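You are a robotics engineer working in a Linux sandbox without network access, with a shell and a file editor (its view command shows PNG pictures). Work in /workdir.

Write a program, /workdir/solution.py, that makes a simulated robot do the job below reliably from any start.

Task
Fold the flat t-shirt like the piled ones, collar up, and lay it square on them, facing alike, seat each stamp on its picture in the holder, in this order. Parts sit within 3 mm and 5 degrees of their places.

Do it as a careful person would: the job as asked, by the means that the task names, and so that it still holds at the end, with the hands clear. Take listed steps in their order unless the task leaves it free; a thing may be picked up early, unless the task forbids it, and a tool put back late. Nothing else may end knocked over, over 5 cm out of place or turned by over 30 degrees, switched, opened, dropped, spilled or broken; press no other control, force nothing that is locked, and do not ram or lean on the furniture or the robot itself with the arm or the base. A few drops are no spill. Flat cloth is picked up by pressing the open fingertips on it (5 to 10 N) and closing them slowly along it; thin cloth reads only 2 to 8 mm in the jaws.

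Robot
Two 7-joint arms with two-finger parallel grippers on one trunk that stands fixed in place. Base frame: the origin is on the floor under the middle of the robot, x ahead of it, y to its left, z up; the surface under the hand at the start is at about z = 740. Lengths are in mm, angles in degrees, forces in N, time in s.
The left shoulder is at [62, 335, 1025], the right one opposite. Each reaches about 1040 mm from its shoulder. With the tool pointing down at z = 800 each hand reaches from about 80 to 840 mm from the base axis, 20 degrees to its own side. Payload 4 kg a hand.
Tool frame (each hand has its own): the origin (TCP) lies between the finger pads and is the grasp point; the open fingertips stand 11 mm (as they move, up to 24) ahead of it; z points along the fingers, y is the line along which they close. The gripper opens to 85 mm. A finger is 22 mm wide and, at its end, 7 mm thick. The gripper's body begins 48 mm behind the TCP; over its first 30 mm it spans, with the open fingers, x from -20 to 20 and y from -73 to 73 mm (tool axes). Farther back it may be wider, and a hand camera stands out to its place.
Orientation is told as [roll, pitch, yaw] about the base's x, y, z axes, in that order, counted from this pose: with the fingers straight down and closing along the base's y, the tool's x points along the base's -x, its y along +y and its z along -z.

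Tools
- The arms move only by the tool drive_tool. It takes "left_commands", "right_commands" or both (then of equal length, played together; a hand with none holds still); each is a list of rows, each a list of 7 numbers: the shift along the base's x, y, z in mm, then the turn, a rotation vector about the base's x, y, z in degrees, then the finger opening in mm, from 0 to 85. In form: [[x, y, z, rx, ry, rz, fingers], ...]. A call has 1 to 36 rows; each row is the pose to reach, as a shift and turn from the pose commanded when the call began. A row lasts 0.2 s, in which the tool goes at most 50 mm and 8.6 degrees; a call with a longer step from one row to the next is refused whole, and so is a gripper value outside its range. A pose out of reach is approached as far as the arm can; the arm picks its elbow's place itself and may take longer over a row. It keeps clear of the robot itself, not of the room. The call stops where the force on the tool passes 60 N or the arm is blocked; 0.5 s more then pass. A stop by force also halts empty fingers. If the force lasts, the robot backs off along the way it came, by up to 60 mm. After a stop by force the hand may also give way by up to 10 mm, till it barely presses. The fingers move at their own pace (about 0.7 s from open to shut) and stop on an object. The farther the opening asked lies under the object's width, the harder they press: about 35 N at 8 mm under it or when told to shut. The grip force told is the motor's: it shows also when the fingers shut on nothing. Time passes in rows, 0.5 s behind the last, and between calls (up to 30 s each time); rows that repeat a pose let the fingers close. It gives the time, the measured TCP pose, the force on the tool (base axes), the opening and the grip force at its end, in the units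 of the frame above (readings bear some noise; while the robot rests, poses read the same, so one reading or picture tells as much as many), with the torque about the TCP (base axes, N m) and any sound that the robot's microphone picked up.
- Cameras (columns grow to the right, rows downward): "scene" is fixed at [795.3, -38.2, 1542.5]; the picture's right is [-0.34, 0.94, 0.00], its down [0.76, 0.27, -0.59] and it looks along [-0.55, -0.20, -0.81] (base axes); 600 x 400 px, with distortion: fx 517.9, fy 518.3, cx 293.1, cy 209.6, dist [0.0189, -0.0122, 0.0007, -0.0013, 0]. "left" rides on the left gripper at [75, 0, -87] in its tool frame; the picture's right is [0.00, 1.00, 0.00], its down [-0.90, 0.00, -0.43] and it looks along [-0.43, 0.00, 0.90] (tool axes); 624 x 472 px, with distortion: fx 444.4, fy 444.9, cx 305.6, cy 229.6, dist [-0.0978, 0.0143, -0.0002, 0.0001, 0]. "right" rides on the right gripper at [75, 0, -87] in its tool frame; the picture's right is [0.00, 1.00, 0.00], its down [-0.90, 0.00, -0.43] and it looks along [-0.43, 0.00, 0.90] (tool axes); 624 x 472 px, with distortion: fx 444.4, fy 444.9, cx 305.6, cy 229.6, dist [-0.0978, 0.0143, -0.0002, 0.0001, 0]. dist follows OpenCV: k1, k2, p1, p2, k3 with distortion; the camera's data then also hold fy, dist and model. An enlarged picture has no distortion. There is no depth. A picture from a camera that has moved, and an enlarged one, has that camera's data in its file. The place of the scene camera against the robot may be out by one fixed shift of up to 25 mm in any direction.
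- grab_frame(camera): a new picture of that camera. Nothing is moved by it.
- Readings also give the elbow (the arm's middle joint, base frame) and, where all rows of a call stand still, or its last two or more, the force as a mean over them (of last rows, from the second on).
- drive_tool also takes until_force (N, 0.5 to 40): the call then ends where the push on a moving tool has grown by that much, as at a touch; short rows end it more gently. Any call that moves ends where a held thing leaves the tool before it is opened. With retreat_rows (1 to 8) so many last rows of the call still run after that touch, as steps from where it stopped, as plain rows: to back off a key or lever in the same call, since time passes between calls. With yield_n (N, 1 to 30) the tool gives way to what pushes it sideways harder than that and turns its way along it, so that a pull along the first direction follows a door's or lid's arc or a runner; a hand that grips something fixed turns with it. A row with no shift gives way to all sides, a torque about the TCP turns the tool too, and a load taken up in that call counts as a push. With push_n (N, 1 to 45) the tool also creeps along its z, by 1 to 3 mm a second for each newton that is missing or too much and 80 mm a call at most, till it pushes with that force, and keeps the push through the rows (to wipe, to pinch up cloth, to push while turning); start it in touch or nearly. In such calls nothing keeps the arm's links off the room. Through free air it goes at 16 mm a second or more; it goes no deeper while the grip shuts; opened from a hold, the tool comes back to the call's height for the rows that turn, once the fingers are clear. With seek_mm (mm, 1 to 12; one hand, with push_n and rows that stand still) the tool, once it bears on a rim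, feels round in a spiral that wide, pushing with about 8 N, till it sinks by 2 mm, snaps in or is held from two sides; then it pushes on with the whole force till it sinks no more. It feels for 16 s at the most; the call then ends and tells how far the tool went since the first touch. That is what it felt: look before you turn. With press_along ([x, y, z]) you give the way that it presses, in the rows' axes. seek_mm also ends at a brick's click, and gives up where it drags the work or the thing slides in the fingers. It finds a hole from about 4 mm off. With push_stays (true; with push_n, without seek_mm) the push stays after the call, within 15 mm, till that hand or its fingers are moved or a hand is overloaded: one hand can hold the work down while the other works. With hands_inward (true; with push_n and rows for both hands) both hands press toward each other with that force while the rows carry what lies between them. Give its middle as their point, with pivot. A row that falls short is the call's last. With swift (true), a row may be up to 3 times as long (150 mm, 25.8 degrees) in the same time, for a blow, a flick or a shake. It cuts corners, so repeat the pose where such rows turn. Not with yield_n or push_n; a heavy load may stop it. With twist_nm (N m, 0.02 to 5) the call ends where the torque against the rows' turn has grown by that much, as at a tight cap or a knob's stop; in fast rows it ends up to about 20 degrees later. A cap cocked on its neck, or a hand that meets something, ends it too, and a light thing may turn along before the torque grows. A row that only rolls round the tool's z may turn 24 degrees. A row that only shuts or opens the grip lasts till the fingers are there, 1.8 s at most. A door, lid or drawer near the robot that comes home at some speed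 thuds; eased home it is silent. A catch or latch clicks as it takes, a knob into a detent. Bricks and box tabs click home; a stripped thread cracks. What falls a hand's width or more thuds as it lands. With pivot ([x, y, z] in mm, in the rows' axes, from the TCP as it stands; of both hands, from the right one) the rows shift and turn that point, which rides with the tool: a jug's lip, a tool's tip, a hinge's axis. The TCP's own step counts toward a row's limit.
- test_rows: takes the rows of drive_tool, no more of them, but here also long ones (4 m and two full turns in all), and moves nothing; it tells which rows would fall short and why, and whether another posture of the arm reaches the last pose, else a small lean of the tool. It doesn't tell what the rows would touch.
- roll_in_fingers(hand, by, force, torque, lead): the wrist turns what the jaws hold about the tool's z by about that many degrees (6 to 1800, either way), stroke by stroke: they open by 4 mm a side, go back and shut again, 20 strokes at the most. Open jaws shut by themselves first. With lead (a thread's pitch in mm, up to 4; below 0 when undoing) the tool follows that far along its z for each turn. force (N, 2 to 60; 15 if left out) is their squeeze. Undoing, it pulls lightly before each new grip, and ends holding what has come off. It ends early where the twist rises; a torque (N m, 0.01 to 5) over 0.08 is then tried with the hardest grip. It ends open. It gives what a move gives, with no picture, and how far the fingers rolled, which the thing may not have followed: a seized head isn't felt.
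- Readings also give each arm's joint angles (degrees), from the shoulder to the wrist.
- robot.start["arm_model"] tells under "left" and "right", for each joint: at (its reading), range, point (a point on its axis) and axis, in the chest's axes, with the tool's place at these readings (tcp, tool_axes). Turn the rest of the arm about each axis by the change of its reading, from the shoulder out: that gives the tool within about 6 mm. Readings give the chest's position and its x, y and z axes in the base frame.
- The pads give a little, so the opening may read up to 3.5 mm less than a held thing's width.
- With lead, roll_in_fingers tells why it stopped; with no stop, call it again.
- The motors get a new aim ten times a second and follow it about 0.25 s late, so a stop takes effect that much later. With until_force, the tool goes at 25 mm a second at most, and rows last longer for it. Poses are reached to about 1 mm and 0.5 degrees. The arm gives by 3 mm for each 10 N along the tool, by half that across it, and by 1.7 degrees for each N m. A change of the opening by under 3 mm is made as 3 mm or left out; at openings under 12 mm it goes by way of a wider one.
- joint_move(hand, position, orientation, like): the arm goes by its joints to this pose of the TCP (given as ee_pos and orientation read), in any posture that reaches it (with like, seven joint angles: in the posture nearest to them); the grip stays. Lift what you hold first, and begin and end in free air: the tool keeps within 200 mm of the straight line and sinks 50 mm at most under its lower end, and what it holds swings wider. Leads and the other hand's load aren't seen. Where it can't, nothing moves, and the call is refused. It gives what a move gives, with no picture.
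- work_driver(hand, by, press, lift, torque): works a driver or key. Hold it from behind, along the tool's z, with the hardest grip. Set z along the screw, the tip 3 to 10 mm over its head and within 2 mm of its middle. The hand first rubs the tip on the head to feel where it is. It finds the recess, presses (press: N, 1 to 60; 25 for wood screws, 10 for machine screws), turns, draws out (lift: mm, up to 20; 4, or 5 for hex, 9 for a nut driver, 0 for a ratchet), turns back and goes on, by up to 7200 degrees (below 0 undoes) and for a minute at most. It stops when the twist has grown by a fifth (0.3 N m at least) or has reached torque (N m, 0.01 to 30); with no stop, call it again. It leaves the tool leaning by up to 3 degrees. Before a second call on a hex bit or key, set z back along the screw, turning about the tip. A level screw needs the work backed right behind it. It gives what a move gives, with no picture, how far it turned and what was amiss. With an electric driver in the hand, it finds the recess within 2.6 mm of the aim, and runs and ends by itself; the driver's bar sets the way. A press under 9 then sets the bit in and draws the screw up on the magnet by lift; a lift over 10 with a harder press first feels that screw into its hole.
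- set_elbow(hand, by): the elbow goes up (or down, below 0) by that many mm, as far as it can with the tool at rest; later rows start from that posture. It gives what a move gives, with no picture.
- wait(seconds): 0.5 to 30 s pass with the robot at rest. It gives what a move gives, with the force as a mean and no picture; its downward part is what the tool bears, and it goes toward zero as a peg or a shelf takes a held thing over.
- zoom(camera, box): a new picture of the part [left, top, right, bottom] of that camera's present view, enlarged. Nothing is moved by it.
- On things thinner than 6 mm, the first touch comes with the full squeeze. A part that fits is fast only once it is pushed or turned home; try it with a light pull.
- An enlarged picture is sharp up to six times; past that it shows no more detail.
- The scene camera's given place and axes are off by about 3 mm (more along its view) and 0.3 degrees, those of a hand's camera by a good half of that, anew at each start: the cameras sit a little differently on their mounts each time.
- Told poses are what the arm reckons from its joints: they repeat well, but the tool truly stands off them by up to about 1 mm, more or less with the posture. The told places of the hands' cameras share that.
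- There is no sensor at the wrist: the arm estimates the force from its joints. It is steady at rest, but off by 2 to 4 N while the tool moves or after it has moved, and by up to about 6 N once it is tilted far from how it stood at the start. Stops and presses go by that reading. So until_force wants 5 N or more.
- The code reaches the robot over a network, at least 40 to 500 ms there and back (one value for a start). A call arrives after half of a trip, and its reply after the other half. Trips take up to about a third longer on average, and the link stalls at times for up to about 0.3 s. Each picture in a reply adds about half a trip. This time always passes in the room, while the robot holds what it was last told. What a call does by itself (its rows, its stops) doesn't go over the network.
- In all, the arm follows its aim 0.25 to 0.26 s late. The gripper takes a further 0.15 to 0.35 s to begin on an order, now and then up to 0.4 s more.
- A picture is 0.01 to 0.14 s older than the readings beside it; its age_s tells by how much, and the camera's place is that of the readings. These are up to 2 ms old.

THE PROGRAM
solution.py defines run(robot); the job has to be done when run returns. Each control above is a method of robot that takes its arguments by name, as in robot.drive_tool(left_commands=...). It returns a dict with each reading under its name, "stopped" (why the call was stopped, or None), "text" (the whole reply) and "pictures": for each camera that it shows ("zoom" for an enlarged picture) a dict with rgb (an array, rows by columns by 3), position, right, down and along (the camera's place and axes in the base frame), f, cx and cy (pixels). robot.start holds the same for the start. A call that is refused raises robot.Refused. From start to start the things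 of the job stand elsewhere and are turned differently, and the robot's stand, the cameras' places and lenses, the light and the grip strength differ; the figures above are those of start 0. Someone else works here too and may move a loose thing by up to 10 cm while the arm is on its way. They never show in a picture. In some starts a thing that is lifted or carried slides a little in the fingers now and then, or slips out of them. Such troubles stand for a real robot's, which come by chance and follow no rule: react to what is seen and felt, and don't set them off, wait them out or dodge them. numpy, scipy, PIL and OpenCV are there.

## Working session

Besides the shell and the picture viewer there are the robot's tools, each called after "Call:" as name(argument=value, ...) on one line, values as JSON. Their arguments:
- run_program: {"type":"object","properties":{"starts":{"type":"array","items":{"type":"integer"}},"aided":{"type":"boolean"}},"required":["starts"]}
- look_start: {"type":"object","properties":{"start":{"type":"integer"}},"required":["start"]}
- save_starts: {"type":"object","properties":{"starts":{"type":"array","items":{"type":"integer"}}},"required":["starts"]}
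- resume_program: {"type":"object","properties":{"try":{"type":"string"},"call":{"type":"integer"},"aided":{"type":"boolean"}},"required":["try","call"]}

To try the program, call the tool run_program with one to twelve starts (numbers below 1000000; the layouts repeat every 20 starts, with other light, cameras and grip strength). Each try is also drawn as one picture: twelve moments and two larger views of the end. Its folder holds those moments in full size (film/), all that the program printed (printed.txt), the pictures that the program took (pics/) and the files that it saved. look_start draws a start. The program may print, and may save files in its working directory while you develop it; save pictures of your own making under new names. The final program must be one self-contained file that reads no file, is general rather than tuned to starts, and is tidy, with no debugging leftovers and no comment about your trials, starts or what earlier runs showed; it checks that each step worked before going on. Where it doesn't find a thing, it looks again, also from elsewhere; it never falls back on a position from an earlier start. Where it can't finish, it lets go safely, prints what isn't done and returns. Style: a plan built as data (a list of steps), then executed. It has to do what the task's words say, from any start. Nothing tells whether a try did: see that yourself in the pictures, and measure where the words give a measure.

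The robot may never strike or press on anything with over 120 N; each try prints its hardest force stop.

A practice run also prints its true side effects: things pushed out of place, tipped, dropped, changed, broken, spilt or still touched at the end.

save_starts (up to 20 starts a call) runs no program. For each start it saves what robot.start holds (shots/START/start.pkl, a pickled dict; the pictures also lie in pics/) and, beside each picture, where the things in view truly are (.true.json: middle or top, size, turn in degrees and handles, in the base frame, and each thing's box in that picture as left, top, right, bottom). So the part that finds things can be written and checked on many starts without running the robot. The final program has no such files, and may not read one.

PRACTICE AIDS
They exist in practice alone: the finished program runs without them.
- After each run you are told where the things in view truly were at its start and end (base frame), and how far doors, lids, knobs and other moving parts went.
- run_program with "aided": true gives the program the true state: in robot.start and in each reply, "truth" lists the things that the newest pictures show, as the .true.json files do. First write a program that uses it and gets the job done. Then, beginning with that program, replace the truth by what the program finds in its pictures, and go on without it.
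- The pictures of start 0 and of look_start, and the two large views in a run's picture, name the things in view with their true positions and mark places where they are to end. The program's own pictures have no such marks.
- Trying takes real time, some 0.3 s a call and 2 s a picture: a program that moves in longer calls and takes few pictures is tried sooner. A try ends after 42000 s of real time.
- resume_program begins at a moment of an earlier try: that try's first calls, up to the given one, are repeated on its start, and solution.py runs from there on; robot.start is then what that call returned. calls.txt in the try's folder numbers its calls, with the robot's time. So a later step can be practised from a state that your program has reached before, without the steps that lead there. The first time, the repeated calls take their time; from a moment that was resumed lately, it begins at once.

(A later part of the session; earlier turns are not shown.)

View /workdir/dev/m.jpg

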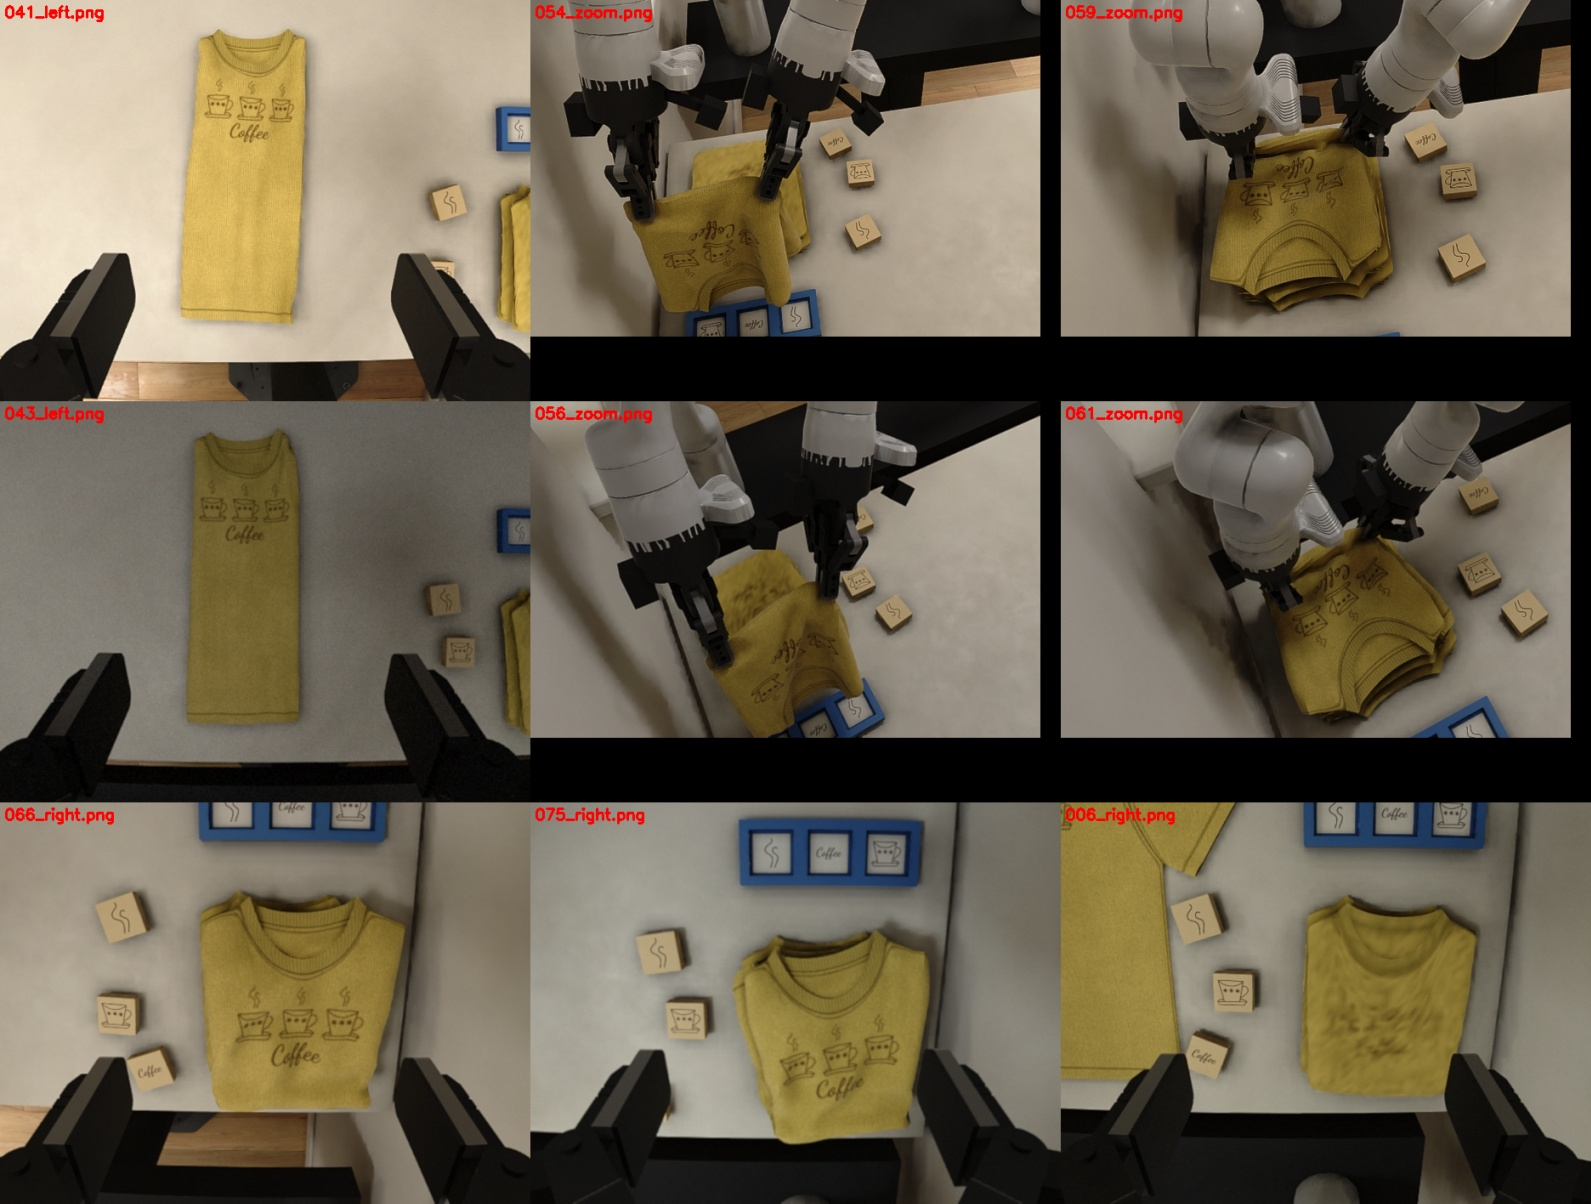

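```bash
cd /workdir && ls -la . src dev runs && cat build.sh
```

```text
.:
total 68
drwxr-xr-x  9 agent agent  4096 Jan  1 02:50 .
drwxr-xr-x 22 root  root   4096 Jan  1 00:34 ..
drwxr-xr-x  2 agent agent  4096 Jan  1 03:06 __pycache__
-rwxr-xr-x  1 agent agent   136 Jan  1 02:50 build.sh
drwxr-xr-x  2 agent agent  4096 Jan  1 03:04 dev
drwxr-xr-x  2 agent agent  4096 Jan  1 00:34 pics
drwxr-xr-x 15 agent agent  4096 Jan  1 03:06 runs
drwxr-xr-x 22 agent agent  4096 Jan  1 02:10 shots
-rw-r--r--  1 agent agent 22373 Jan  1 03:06 solution.py
drwxr-xr-x  2 agent agent  4096 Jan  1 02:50 src
drwxr-xr-x  3 agent agent  4096 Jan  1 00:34 start0

dev:
total 2036
drwxr-xr-x 2 agent agent   4096 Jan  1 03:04 .
drwxr-xr-x 9 agent agent   4096 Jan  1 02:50 ..
-rw-r--r-- 1 agent agent   1885 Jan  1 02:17 cam.py
-rw-r--r-- 1 agent agent   1287 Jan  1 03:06 dbg.py
-rw-r--r-- 1 agent agent    895 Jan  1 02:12 e1.py
-rw-r--r-- 1 agent agent    806 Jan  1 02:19 e2.py
-rw-r--r-- 1 agent agent   1906 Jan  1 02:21 e3.py
-rw-r--r-- 1 agent agent   1946 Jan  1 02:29 e4.py
-rw-r--r-- 1 agent agent    785 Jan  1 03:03 kin.py
-rw-r--r-- 1 agent agent   3082 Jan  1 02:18 lib0.py
-rw-r--r-- 1 agent agent 412191 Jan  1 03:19 m.jpg
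-rw-r--r-- 1 agent agent 566915 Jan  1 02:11 m_left.jpg
-rw-r--r-- 1 agent agent 500392 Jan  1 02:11 m_right.jpg
-rw-r--r-- 1 agent agent 537347 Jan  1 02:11 m_scene.jpg
-rw-r--r-- 1 agent agent    754 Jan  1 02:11 mont.py
-rw-r--r-- 1 agent agent    381 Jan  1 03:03 prof.py
-rw-r--r-- 1 agent agent    137 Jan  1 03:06 t1.py
-rw-r--r-- 1 agent agent    779 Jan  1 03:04 t2.py

runs:
total 60
drwxr-xr-x 15 agent agent 4096 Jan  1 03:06 .
drwxr-xr-x  9 agent agent 4096 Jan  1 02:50 ..
drwxr-xr-x  3 agent agent 4096 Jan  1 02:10 002_start1
drwxr-xr-x  4 agent agent 4096 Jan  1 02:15 003_start0
drwxr-xr-x  4 agent agent 4096 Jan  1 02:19 004_start14
drwxr-xr-x  4 agent agent 4096 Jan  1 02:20 005_start14
drwxr-xr-x  4 agent agent 4096 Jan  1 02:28 006_start6
drwxr-xr-x  4 agent agent 4096 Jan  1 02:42 007_start6
drwxr-xr-x  4 agent agent 4096 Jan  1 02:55 008_start4
drwxr-xr-x  4 agent agent 4096 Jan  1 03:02 008_start6
drwxr-xr-x  4 agent agent 4096 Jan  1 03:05 009_start14
drwxr-xr-x  4 agent agent 4096 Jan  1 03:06 010_start11
drwxr-xr-x  4 agent agent 4096 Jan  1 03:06 010_start3
drwxr-xr-x  4 agent agent 4096 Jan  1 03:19 010_start4
drwxr-xr-x  4 agent agent 4096 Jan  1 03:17 010_start6

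src:
total 36
drwxr-xr-x 2 agent agent  4096 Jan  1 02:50 .
drwxr-xr-x 9 agent agent  4096 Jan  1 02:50 ..
-rw-r--r-- 1 agent agent 11018 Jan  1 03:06 a_base.py
-rw-r--r-- 1 agent agent  9331 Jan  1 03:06 b_cloth.py
-rw-r--r-- 1 agent agent   600 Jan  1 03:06 z_plan.py
#!/bin/sh
cd /workdir; cat src/*.py > solution.py; for f in "$@"; do cat dev/$f >> solution.py; done; python3 -m py_compile solution.py
```

```bash
cd /workdir && cat src/a_base.py
```

```text
"""Fold a t-shirt onto its pile, then seat three stamps in their holder.

Lengths are in mm and angles in degrees, in the robot's base frame.
"""
import math
from collections import namedtuple

import cv2
import numpy as np
from scipy import ndimage, optimize
from scipy.spatial.transform import Rotation

HANDS = ("left", "right")
TABLE = 740.0        # height of the table top
FINGERTIP = 24.0     # the shut fingertips stand this far ahead of the TCP
CAMERA_MOUNT = np.array([75.0, 0.0, -87.0])
CAMERA_TILT = 25.0   # with this lean of the tool its camera looks straight down
DOWN = np.diag([-1.0, 1.0, -1.0])


class Trouble(Exception):
    """A step cannot be finished."""


# ---------------------------------------------------------------- geometry

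Pose = namedtuple("Pose", "place axes opening")


def heading(angle):
    return np.array([math.cos(math.radians(angle)), math.sin(math.radians(angle))])


def bearing(vector):
    return math.degrees(math.atan2(vector[1], vector[0]))


def wrapped(angle, period=360.0):
    return (angle + period / 2) % period - period / 2


def leaning(lean):
    """The rotation that swings downward fingers toward the level vector `lean`, by its length."""
    return Rotation.from_rotvec([lean[1], -lean[0], 0.0], degrees=True).as_matrix()


def tool_axes(yaw, lean=(0.0, 0.0)):
    return leaning(lean) @ Rotation.from_euler("z", yaw, degrees=True).as_matrix() @ DOWN


def attitude(axes):
    """Yaw and lean of tool axes; the yaw lies in the range through which the wrists can turn."""
    level = axes[:2, 2]
    lean = level / max(np.linalg.norm(level), 1e-9) * math.degrees(math.acos(np.clip(-axes[2, 2], -1, 1)))
    yaw = bearing(-(leaning(lean).T @ axes)[:2, 0])
    return np.array([(yaw + 45) % 360 - 45, *lean])


def tips_at(point, axes, opening):
    """The pose that has the lowest corner of the fingertips at the height of `point`."""
    corner = np.array([0.0, 0.0, 11.0 * abs(axes[2, 0])])
    return Pose(np.asarray(point, float) + corner - FINGERTIP * axes[:, 2], axes, opening)


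def camera_on(spot, height, slant=0.0, yaw=180.0):
    """The pose in which a hand's camera looks at `spot` from `height` over the table, `slant` off the vertical."""
    axes = tool_axes(yaw, (slant - CAMERA_TILT) * heading(yaw))
    over = np.asarray(spot) - height * math.tan(math.radians(slant)) * heading(yaw)
    return Pose(np.array([*over, TABLE + height]) - axes @ CAMERA_MOUNT, axes, 85.0)


class Frame:
    """Level axes: `along` points at the angle, `across` to the left of it."""

    def __init__(self, origin, angle):
        self.origin, self.angle = np.array(origin, float), angle
        self.along, self.across = heading(angle), heading(angle + 90)

    def spot(self, along, across):
        return self.origin + np.multiply.outer(along, self.along) + np.multiply.outer(across, self.across)

    def point(self, along, across, height):
        return np.array([*self.spot(along, across), TABLE + height])

    def local(self, spots):
        return (np.asarray(spots)[..., :2] - self.origin) @ np.array([self.along, self.across]).T


# ---------------------------------------------------------------- the arms

class Arms:
    """Moves the hands through poses and keeps the latest readings."""

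    def __init__(self, robot):
        self.robot, self.readings = robot, robot.start
        self.asked = {hand: 85.0 for hand in HANDS}

    def pose(self, hand):
        turn = Rotation.from_euler("xyz", self.readings[hand + "_orientation"], degrees=True)
        return Pose(np.array(self.readings[hand + "_ee_pos"], float), turn.as_matrix() @ DOWN, self.asked[hand])

    def tips(self, hand):
        pose = self.pose(hand)
        return pose.place + FINGERTIP * pose.axes[:, 2]

    def opening(self, hand):
        return self.readings[hand + "_opening"]

    def picture(self, camera):
        return self.robot.grab_frame(camera=camera)["pictures"][camera]

    def drive(self, rows, **options):
        """Plays one call of poses for each hand in `rows`; tells why it stopped, or None."""
        commands = {}
        for hand, poses in rows.items():
            start = self.pose(hand)
            commands[hand + "_commands"] = [
                [*(pose.place - start.place).tolist(),
                 *Rotation.from_matrix(pose.axes @ start.axes.T).as_rotvec(degrees=True).tolist(),
                 float(pose.opening)] for pose in poses]
            self.asked[hand] = poses[-1].opening
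        self.readings = self.robot.drive_tool(**commands, **options)
        return self.readings["stopped"]

    def rows_through(self, ways, pace):
        hands = [hand for hand in HANDS if any(hand in way for way in ways)]
        last = {hand: self.pose(hand) for hand in hands}
        rows = {hand: [] for hand in hands}
        for way in ways:
            goal = {**last, **way}
            shifts = {hand: goal[hand].place - last[hand].place for hand in hands}
            turns = {hand: attitude(goal[hand].axes) - attitude(last[hand].axes) for hand in hands}
            count = max(1, *(math.ceil(np.linalg.norm(shift) / pace) for shift in shifts.values()),
                        *(math.ceil(np.linalg.norm(turn) / 7.0) for turn in turns.values()))
            for hand in hands:
                for share in np.arange(1, count + 1) / count:
                    yaw, *lean = attitude(last[hand].axes) + share * turns[hand]
                    rows[hand].append(Pose(last[hand].place + share * shifts[hand], tool_axes(yaw, lean),
                                           goal[hand].opening))
            last = goal
        return rows

    def move(self, *ways, pace=40.0, **options):
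        """Goes through the ways, each a dict from hand to pose, at `pace` mm a row; tells why it stopped, or None."""
        rows = self.rows_through(ways, pace)
        count = len(next(iter(rows.values())))
        for first in range(0, count, 36):
            part = {hand: poses[first:first + 36] for hand, poses in rows.items()}
            stopped = self.drive(part, **options)
            if stopped:
                return stopped
            if any(self.miss(hand, poses[-1]) > 12 for hand, poses in part.items()):
                return "a hand fell short of its aim"
        return None

    def miss(self, hand, pose):
        return np.linalg.norm(self.pose(hand).place - pose.place)

    def go(self, *ways, pace=40.0):
        """A move that has to arrive."""
        stopped = self.move(*ways, pace=pace)
        if stopped:
            raise Trouble("a move ended early: " + stopped)

    def shifted(self, hand, shift, opening=None):
        pose = self.pose(hand)
        return Pose(pose.place + shift, pose.axes, pose.opening if opening is None else opening)

    def set_fingers(self, hands, openings, **options):
        """Takes the fingers through the openings while the hands stand still."""
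        return self.drive({hand: [self.shifted(hand, 0.0, opening) for opening in openings] for hand in hands},
                          **options)


# ---------------------------------------------------------------- pictures

def project(picture, points):
    """Columns and rows at which points show in a picture; far outside it for points out of view."""
    offset = np.asarray(points, float) - picture["position"]
    depth = np.maximum(offset @ picture["along"], 1e-6)
    x, y = offset @ picture["right"] / depth, offset @ picture["down"] / depth
    k1, k2, p1, p2, k3 = picture.get("dist", np.zeros(5))
    r2 = x * x + y * y
    gain = 1 + r2 * (k1 + r2 * (k2 + r2 * k3))
    column = picture["f"] * (x * gain + 2 * p1 * x * y + p2 * (r2 + 2 * x * x)) + picture["cx"]
    row = picture.get("fy", picture["f"]) * (y * gain + p1 * (r2 + 2 * y * y) + 2 * p2 * x * y) + picture["cy"]
    return np.where((r2 < 1.5)[..., None], np.stack([column, row], -1), -1e4)


def back_project(picture, pixels, height):
    """The spots, at a height over the table, that pixels show."""
    lens = np.array([[picture["f"], 0, picture["cx"]], [0, picture.get("fy", picture["f"]), picture["cy"]], [0, 0, 1]])
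    flat = cv2.undistortPoints(np.array(pixels, float).reshape(-1, 1, 2), lens,
                               np.array(picture.get("dist", np.zeros(5)), float)).reshape(-1, 2)
    rays = flat[:, :1] * picture["right"] + flat[:, 1:] * picture["down"] + picture["along"]
    return (picture["position"] + rays * (TABLE + height - picture["position"][2]) / rays[:, 2:])[:, :2]


def sample(picture, layer, spots, height):
    """Values of a picture-sized layer at a 2-D array of spots, at a height over the table."""
    points = np.concatenate([spots, np.full((*spots.shape[:-1], 1), TABLE + height)], -1)
    pixels = project(picture, points).astype(np.float32)
    return cv2.remap(layer, pixels[..., 0], pixels[..., 1], cv2.INTER_LINEAR, borderMode=cv2.BORDER_REPLICATE)


Colours = namedtuple("Colours", "yellow warm bright hidden")


def colours(picture, blur=1.0):
    """How much yellower and warmer than the table each pixel is, and which ones the black gripper hides."""
    red, green, blue = (cv2.GaussianBlur(picture["rgb"].astype(np.float32), (0, 0), blur) + 4).transpose(2, 0, 1)
    yellow, warm = (2 * green - red - blue) / green, (red - blue) / green
    bright = np.maximum(np.maximum(red, green), blue)
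    lit = bright > 0.3 * np.percentile(bright, 90)
    table = lit & (yellow < 0.22) & (np.abs(warm - 0.1) < 0.4)
    if table.sum() > 500:
        yellow, warm = yellow - np.median(yellow[table]), warm - np.median(warm[table])
    labels, _ = ndimage.label(ndimage.binary_opening(~lit & (np.abs(warm) < 0.35), iterations=3))
    hidden = np.isin(labels, labels[-1][labels[-1] > 0])
    return Colours(yellow, warm, bright, hidden)


Blob = namedtuple("Blob", "rim area middle whole")


def blobs(picture, mask, hidden, height, least_area):
    """The patches of a mask as seen at a height over the table, largest first."""
    unseen = ndimage.binary_dilation(np.pad(hidden[1:-1, 1:-1], 1, constant_values=True), iterations=4)
    found = []
    for contour in cv2.findContours(mask.astype(np.uint8), cv2.RETR_EXTERNAL, cv2.CHAIN_APPROX_NONE)[0]:
        if len(contour) < 30:
            continue
        rim = back_project(picture, contour, height)
        moments = cv2.moments(rim.astype(np.float32))
        if moments["m00"] > least_area:
            middle = np.array([moments["m10"], moments["m01"]]) / moments["m00"]
            found.append(Blob(rim, moments["m00"], middle, not unseen[contour[:, 0, 1], contour[:, 0, 0]].any()))
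    return sorted(found, key=lambda blob: -blob.area)


def edge_angle(rim, reach=8):
    """The angle, within 45 degrees of the x axis, that most of a rim runs along or across."""
    chords = np.roll(rim, -reach, 0) - np.roll(rim, reach, 0)
    angles = np.degrees(np.arctan2(chords[:, 1], chords[:, 0]))
    trials = np.arange(-45, 45, 0.25)
    votes = np.exp(-(wrapped(angles[:, None] - trials, 90) / 5) ** 2).sum(0)
    return float(trials[votes.argmax()])
```

```bash
cd /workdir && cat src/b_cloth.py src/z_plan.py; for f in dev/dbg.py dev/t1.py dev/cam.py dev/mont.py dev/prof.py dev/kin.py; do echo "=== $f"; cat $f; done
```

```text
# ---------------------------------------------------------------- seeing cloth

PILE_TOP = 40.0      # height of the pile over the table
PILE_RIM = 32.0      # height at which its outline shows


class Outline:
    """A shirt from above, flat or folded, in a frame at the middle of its near edge that points to the collar."""

    def __init__(self, blob):
        self.area, self.middle = blob.area, blob.middle
        self.trace(blob.rim, Frame(blob.middle, edge_angle(blob.rim)))
        body = np.arange(0.12 * self.length, min(0.8 * self.length, 225))
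        centres = (self.edge(1, body) + self.edge(-1, body)) / 2
        slope, offset = np.polyfit(body, centres, 1)
        near = np.median(self.near(offset + np.arange(-60, 60)))
        self.trace(blob.rim, Frame(self.frame.spot(near, offset + slope * near),
                                   self.frame.angle + math.degrees(math.atan(slope))))
        self.find_collar()

    def trace(self, rim, frame):
        local = frame.local(rim)
        if not hasattr(self, "frame"):
            frame = Frame(frame.spot(local[:, 0].min(), 0.0), frame.angle)
            local = frame.local(rim)
        self.frame, self.rim, self.length = frame, local, local[:, 0].max()

    def extreme(self, axis, sign, places):
        """The rim's outermost coordinate along an axis, at places on the other axis."""
        near = np.abs(self.rim[:, 1 - axis] - np.asarray(places, float)[..., None]) < 1.6
        values = np.where(near, sign * self.rim[:, axis], -np.inf).max(-1)
        return sign * np.where(np.isfinite(values), values, 0.0)

    def edge(self, side, along):
        return self.extreme(1, side, along)

    def near(self, across):
        return self.extreme(0, -1, across)

    def far(self, across):
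        return self.extreme(0, 1, across)

    def width(self, first, last):
        along = np.arange(first, last)
        return float(np.median(self.edge(1, along) - self.edge(-1, along)))

    def find_collar(self):
        """The collar is a notch between two peaks in the far edge."""
        across = np.arange(-160, 161)
        far = ndimage.gaussian_filter1d(self.far(across), 1.5)
        middles = np.arange(70, len(across) - 70)
        peaks = np.max([far[middles - half] + far[middles + half] for half in range(46, 62)], 0) / 2
        best = middles[peaks.argmax()]
        self.collar, self.notch = float(across[best]), float(peaks.max() - far[best])

    def __str__(self):
        return "%.0f x %.0f mm at %.0f, %.0f, turned %.1f degrees" % (
            self.length, np.ptp(self.rim[:, 1]), *self.frame.spot(self.length / 2, 0.0), self.frame.angle)


def cloth_blobs(picture, height):
    seen = colours(picture)
    mask = ndimage.binary_opening((seen.yellow > 0.16) & (seen.warm > 0.3) & ~seen.hidden, iterations=2)
    return blobs(picture, mask, seen.hidden, height, 6000)


def overlook(hand, spot):
    """A hand's pose for a view of the table round a spot, clear of the trunk, the wall and the other hand."""
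    if hand == "left":
        return camera_on(np.clip(spot, [400, 0], [680, 320]), 570)
    return camera_on(np.clip(spot, [360, -320], [620, -120]), 430, slant=15)


def find_cloth(arms, hand, spots, height, fits):
    """Looks at the spots in turn, and again at any cloth that the picture cuts, till a whole one fits."""
    for spot in spots:
        for _ in range(3):
            arms.move({hand: overlook(hand, spot)})
            found = sorted(cloth_blobs(arms.picture(hand), height), key=lambda blob: np.linalg.norm(blob.middle - spot))
            for blob in found:
                if blob.whole and fits(blob):
                    return Outline(blob)
            cut = [blob for blob in found if not blob.whole and np.linalg.norm(blob.middle - spot) < 250]
            if not cut:
                break
            spot = cut[0].middle - [25, 0]
    return None


def look_at_shirt(job):
    spots = [(520, 100), (620, 120), (440, 220)]
    if job.shirt:
        spots.insert(0, job.shirt.frame.spot(0.45 * job.shirt.length, 0.0))
    job.shirt = find_cloth(job.arms, "left", spots, 5.0,
                           lambda blob: blob.area > 45000 and np.ptp(blob.rim[:, 0]) > 300)
    if job.shirt is None:
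        raise Trouble("the shirt is not to be seen lying open")
    return job.shirt


def find_pile(job, height):
    spots = [(400, -310), (560, -310), (400, -150)]
    if job.pile:
        spots.insert(0, job.pile.middle)
    pile = find_cloth(job.arms, "right", spots, height,
                      lambda blob: blob.area > 25000 and np.ptp(blob.rim, axis=0).max() < 340)
    if pile is None:
        raise Trouble("the pile is not to be seen")
    return pile


def survey(job):
    """Turns both cameras to the table, well clear of the wall, and finds the pile and the shirt."""
    arms = job.arms
    arms.go(*({hand: Pose(PARK[hand], tool_axes(yaw), 85.0) for hand in HANDS} for yaw in (0, 180)))
    job.pile = find_pile(job, PILE_RIM)
    shirt = look_at_shirt(job)
    job.body_width = shirt.width(30, 200)
    print("pile:", job.pile)
    print("shirt:", shirt)


# ---------------------------------------------------------------- handling cloth

PARK = {"left": np.array([480.0, 200.0, 1080.0]), "right": np.array([450.0, -260.0, 1060.0])}


def holds_cloth(arms):
    return all(arms.opening(hand) > 1.5 for hand in HANDS)


def pinch(arms, spots, axes, opening):
    """Presses the open fingertips on the cloth at the spots and closes them along it."""
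    def over(height):
        return {hand: tips_at([*spots[hand], TABLE + height], axes[hand], opening) for hand in HANDS}
    arms.go(over(150), over(35))
    arms.go(over(5), pace=10)
    arms.set_fingers(HANDS, [opening, *np.linspace(opening, 0, round(opening / 13) + 1)], push_n=7)
    return holds_cloth(arms)


def tuck_side(job, side, hem_spread, shoulder_spread):
    """Lifts the shirt by a fold line till the side hangs, and lays it down again with the side beneath."""
    arms, shirt = job.arms, job.shirt
    half = job.pile.width(40, 170) / 2 - 3
    hem_across = np.median(shirt.edge(side, np.arange(15, 60))) - side * (job.body_width / 2 - half + hem_spread)
    shoulder_across = shirt.collar + side * (half - shoulder_spread)
    spots = {"right": shirt.frame.spot(shirt.near(hem_across) + 18, hem_across),
             "left": shirt.frame.spot(shirt.far(shoulder_across + side * 15) - 22, shoulder_across)}
    line = Frame(spots["right"], bearing(spots["left"] - spots["right"]))
    axes = {"right": tool_axes(180 + line.angle), "left": tool_axes(180 + line.angle, 22 * line.along)}
    if not pinch(arms, spots, axes, 42):
        raise Trouble("the pinch missed")
    held = {hand: line.local(arms.tips(hand))[0] for hand in HANDS}
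    held["left"] += 2

    def at(inward, height, opening=0.0):
        return {hand: tips_at(line.point(held[hand], -side * inward, height), axes[hand], opening) for hand in HANDS}
    arms.go(at(140, 172), pace=28)
    arms.go(at(95, 135), at(35, 50), pace=25)
    arms.go(at(-2, 10), pace=15)
    arms.set_fingers(HANDS, [20])
    arms.go(at(-6, 40, 20), pace=15)
    arms.go(at(-6, 200, 20))
    arms.go({"right": overlook("right", job.pile.middle)})
    print("shirt:", look_at_shirt(job))


def fold_onto_pile(job):
    """Lifts the strip by its middle line, so that it hangs in half, and lays it on the pile, collar end first."""
    arms, strip = job.arms, job.shirt
    job.pile = find_pile(job, PILE_RIM)
    fold = (strip.length - 10) / 2
    near_fold = np.arange(fold - 20, fold + 20)
    edges = {"left": np.median(strip.edge(1, near_fold)), "right": np.median(strip.edge(-1, near_fold))}
    source = Frame(strip.frame.spot(fold, (edges["left"] + edges["right"]) / 2), strip.frame.angle)
    target = job.pile.frame
    half = max((edges["left"] - edges["right"]) / 2 - 20, 67)
    side_lean = {"left": 18.0, "right": 0.0}

    def axes(frame, hand, pitch, roll):
        return leaning(pitch * frame.along) @ tool_axes(270 + frame.angle, -(side_lean[hand] + roll) * frame.across)
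    spots = {"left": source.spot(0.0, half), "right": source.spot(0.0, -half)}
    arms.go({"left": Pose(source.point(0, 170, 300), axes(source, "left", 0, 0), 60),
             "right": Pose(source.point(-60, -200, 300), axes(source, "right", 0, 0), 60)})
    if not pinch(arms, spots, {hand: axes(source, hand, 0, 0) for hand in HANDS}, 60):
        raise Trouble("the pinch missed")
    held = {hand: source.local(arms.tips(hand))[1] for hand in HANDS}

    def at(frame, along, height, pitch, roll, opening=0.0):
        return {hand: tips_at(frame.point(along, held[hand], height), axes(frame, hand, pitch, roll), opening)
                for hand in HANDS}
    arms.go(at(source, 0, 130, 10, 0), at(source, 0, 270, 20, 0), pace=25)
    arms.go(at(target, 255, 270, 28, 8), pace=35)
    arms.go(at(target, 255, PILE_TOP + 202, 28, 8), at(target, 190, PILE_TOP + 148, 18, 8),
            at(target, 110, PILE_TOP + 82, 2, 8), pace=20)
    arms.go(at(target, 27, PILE_TOP + 22, -16, 8), pace=18)
    arms.set_fingers(HANDS, [26])
    arms.go(at(target, 20, PILE_TOP + 60, -16, 8, 26), pace=15)
    arms.go(at(target, 80, PILE_TOP + 190, -8, 8, 26))
    arms.go({hand: Pose(PARK[hand], tool_axes(250), 85.0) for hand in HANDS})
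    print("top:", find_pile(job, PILE_TOP + 8))


class Job:
    def __init__(self, robot):
        self.arms = Arms(robot)
        self.shirt = self.pile = self.body_width = None


PLAN = [
    ("find the shirt and the pile", survey, ()),
    ("fold the left side under", tuck_side, (1, 12, 15)),
    ("fold the right side under", tuck_side, (-1, 4, 5)),
    ("fold the shirt in half onto the pile", fold_onto_pile, ()),
]


def run(robot):
    job = Job(robot)
    for name, step, arguments in PLAN:
        try:
            step(job, *arguments)
        except Trouble as trouble:
            print("not done:", name, trouble)
            return
=== dev/dbg.py

# ---- development only
import time as _time, sys as _sys
_T0=_time.time(); _drive=Arms.drive; _N=[0]; HOOK=[None]; _LOG=open('dbg.txt','w')
def _logged(self,rows,**o):
    r=_drive(self,rows,**o); L=self.readings; f=lambda v:' '.join('%.0f'%x for x in v)
    fr=_sys._getframe(1)
    while fr.f_code.co_name in ('move','go','set_fingers'): fr=fr.f_back
    print('  #%s t%.0f w%.0f'%(fr.f_code.co_name[:8],L['time_s'],_time.time()-_T0),' | '.join('%s %s F %s op %.1f'%(h[0],f(self.tips(h)),f(L[h+'_force']),L[h+'_opening']) for h in rows),(r or '')[:160],flush=True,file=_LOG)
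    if HOOK[0]: HOOK[0](self,fr.f_code.co_name,rows,o)
    return r
Arms.drive=_logged
def zoom_at(arms,P,half):
    pic=arms.robot.start['pictures'].get('scene') or arms.picture('scene')
    arms.robot.start['pictures']['scene']=pic
    x,y=project(pic,P); r=half*pic['f']/((np.array(P)-pic['position'])@pic['along'])
    x=np.clip(x,r,600-r); y=np.clip(y,r*.75,400-r*.75)
    if x>-1e3: arms.robot.zoom(camera='scene',box=[int(max(0,x-r)),int(max(0,y-r*.75)),int(min(600,x+r)),int(min(400,y+r*.75))])
def hook_cloth(arms,name,rows,o):
    if name in ('tuck_side','fold_onto_pile') and arms.asked['left']==0:
        P=(arms.tips('left')+arms.tips('right'))/2; P[2]=(P[2]+740)/2
        zoom_at(arms,P,300)
=== dev/t1.py
def hook_fold(arms,name,rows,o):
    if name=='fold_onto_pile' and arms.asked['left']==0: hook_cloth(arms,name,rows,o)
HOOK[0]=hook_fold
=== dev/cam.py
import json,cv2,numpy as np
def load(path):
    d=json.load(open(path[:-4]+'.json')); d['rgb']=cv2.imread(path)[:,:,::-1].copy()
    for k in ('position','right','down','along'): d[k]=np.array(d[k],float)
    return d
def project(pic,P):
    d=np.asarray(P,float)-pic['position']
    z=d@pic['along']; x=d@pic['right']/z; y=d@pic['down']/z
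    k1,k2,p1,p2,k3=pic.get('dist',np.zeros(5)); r=x*x+y*y
    g=1+r*(k1+r*(k2+r*k3))
    u=pic['f']*(x*g+2*p1*x*y+p2*(r+2*x*x))+pic['cx']; v=pic.get('fy',pic['f'])*(y*g+p1*(r+2*y*y)+2*p2*x*y)+pic['cy']
    bad=(z<=0)|(r>1.5)
    return np.stack([np.where(bad,-1e4,u),np.where(bad,-1e4,v)],-1)
def ray(pic,uv):
    K=np.array([[pic['f'],0,pic['cx']],[0,pic.get('fy',pic['f']),pic['cy']],[0,0,1]])
    n=cv2.undistortPoints(np.array(uv,float).reshape(-1,1,2),K,np.array(pic.get('dist',np.zeros(5)),float)).reshape(-1,2)
    return n[:,:1]*pic['right']+n[:,1:]*pic['down']+pic['along']
def hit(pic,uv,z):
    r=ray(pic,uv); return pic['position']+r*((z-pic['position'][2])/r[:,2:])
def ortho(pic,z,x0,x1,y0,y1,res=1.0,grid=0):
    X,Y=np.meshgrid(np.arange(x0,x1,res),np.arange(y0,y1,res),indexing='ij')
    uv=project(pic,np.stack([X,Y,np.full_like(X,z,dtype=float)],-1)).astype(np.float32)
    im=cv2.remap(pic['rgb'],uv[...,0],uv[...,1],cv2.INTER_CUBIC)[:,:,::-1].copy()
    if grid:
        for x in range(int(np.ceil(x0/grid))*grid,int(x1),grid):
            r=int((x-x0)/res); im[r,::3]=(255,0,0); cv2.putText(im,str(x),(0,r),0,0.4,(0,0,255),1)
        for y in range(int(np.ceil(y0/grid))*grid,int(y1),grid):
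            c=int((y-y0)/res); im[::3,c]=(255,0,0); cv2.putText(im,str(y),(c,10),0,0.4,(0,0,255),1)
    return im
def tri(pics,uvs):
    A=np.zeros((3,3));b=np.zeros(3)
    for p,uv in zip(pics,uvs):
        r=ray(p,[uv])[0]; r/=np.linalg.norm(r); M=np.eye(3)-np.outer(r,r); A+=M; b+=M@p['position']
    return np.linalg.solve(A,b)
=== dev/mont.py
import sys,cv2,numpy as np
def mont(files,out,cols,scale=1.0,labels=None):
    ims=[cv2.imread(f) if isinstance(f,str) else f for f in files]
    h=max(i.shape[0] for i in ims); w=max(i.shape[1] for i in ims)
    rows=(len(ims)+cols-1)//cols
    M=np.zeros((rows*h,cols*w,3),np.uint8)
    for k,i in enumerate(ims):
        i=i.copy()
        lab=labels[k] if labels else (files[k].split('/')[-1] if isinstance(files[k],str) else str(k))
        cv2.putText(i,lab,(5,20),0,0.6,(0,0,255),2)
        M[k//cols*h:k//cols*h+i.shape[0],k%cols*w:k%cols*w+i.shape[1]]=i
    M=cv2.resize(M,None,fx=scale,fy=scale,interpolation=cv2.INTER_AREA)
    cv2.imwrite(out,M)
if __name__=='__main__':
    mont(sys.argv[4:],sys.argv[1],int(sys.argv[2]),float(sys.argv[3]))
=== dev/prof.py
import sys; sys.path.insert(0,'dev'); sys.path.insert(0,'.')
from cam import load
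import solution as S, numpy as np
h=float(sys.argv[1])
for f in sys.argv[2:]:
    p=load(f)
    for b in S.cloth_blobs(p,h)[:1]:
        o=S.Outline(b); a=np.array([.05,.2,.35,.5,.65,.8,.88])*o.length
        print(f[5:],b.whole,o,'collar',o.collar,'L',o.edge(1,a).round(),'R',o.edge(-1,a).round())
=== dev/kin.py
import pickle,numpy as np
from scipy.spatial.transform import Rotation as Rot
from scipy.optimize import least_squares
M=pickle.load(open('/workdir/shots/0/start.pkl','rb'))['arm_model']
def fk(h,q):
    m=M[h]; P=np.array(m['point']+[m['tcp']],float); A=np.array(m['axis']); T=np.array(m['tool_axes']).T
    for i in range(7):
        R=Rot.from_rotvec(A[i]/np.linalg.norm(A[i])*np.radians(q[i]-m['at'][i])).as_matrix()
        P[i+1:]=(P[i+1:]-P[i])@R.T+P[i]; A[i+1:]=A[i+1:]@R.T; T=R@T
    return P+[0,0,1024.8],T
def ik(h,p,R,q0):
    lo,hi=np.array(M[h]['range']).T
    def f(q):
        P,T=fk(h,q); return np.r_[P[-1]-p,Rot.from_matrix(T@R.T).as_rotvec()*300,0.02*q[2],0.02*q[4]]
    r=least_squares(f,np.clip(q0,lo+1,hi-1),bounds=(lo,hi)); return r.x,np.linalg.norm(r.fun[:6])
```

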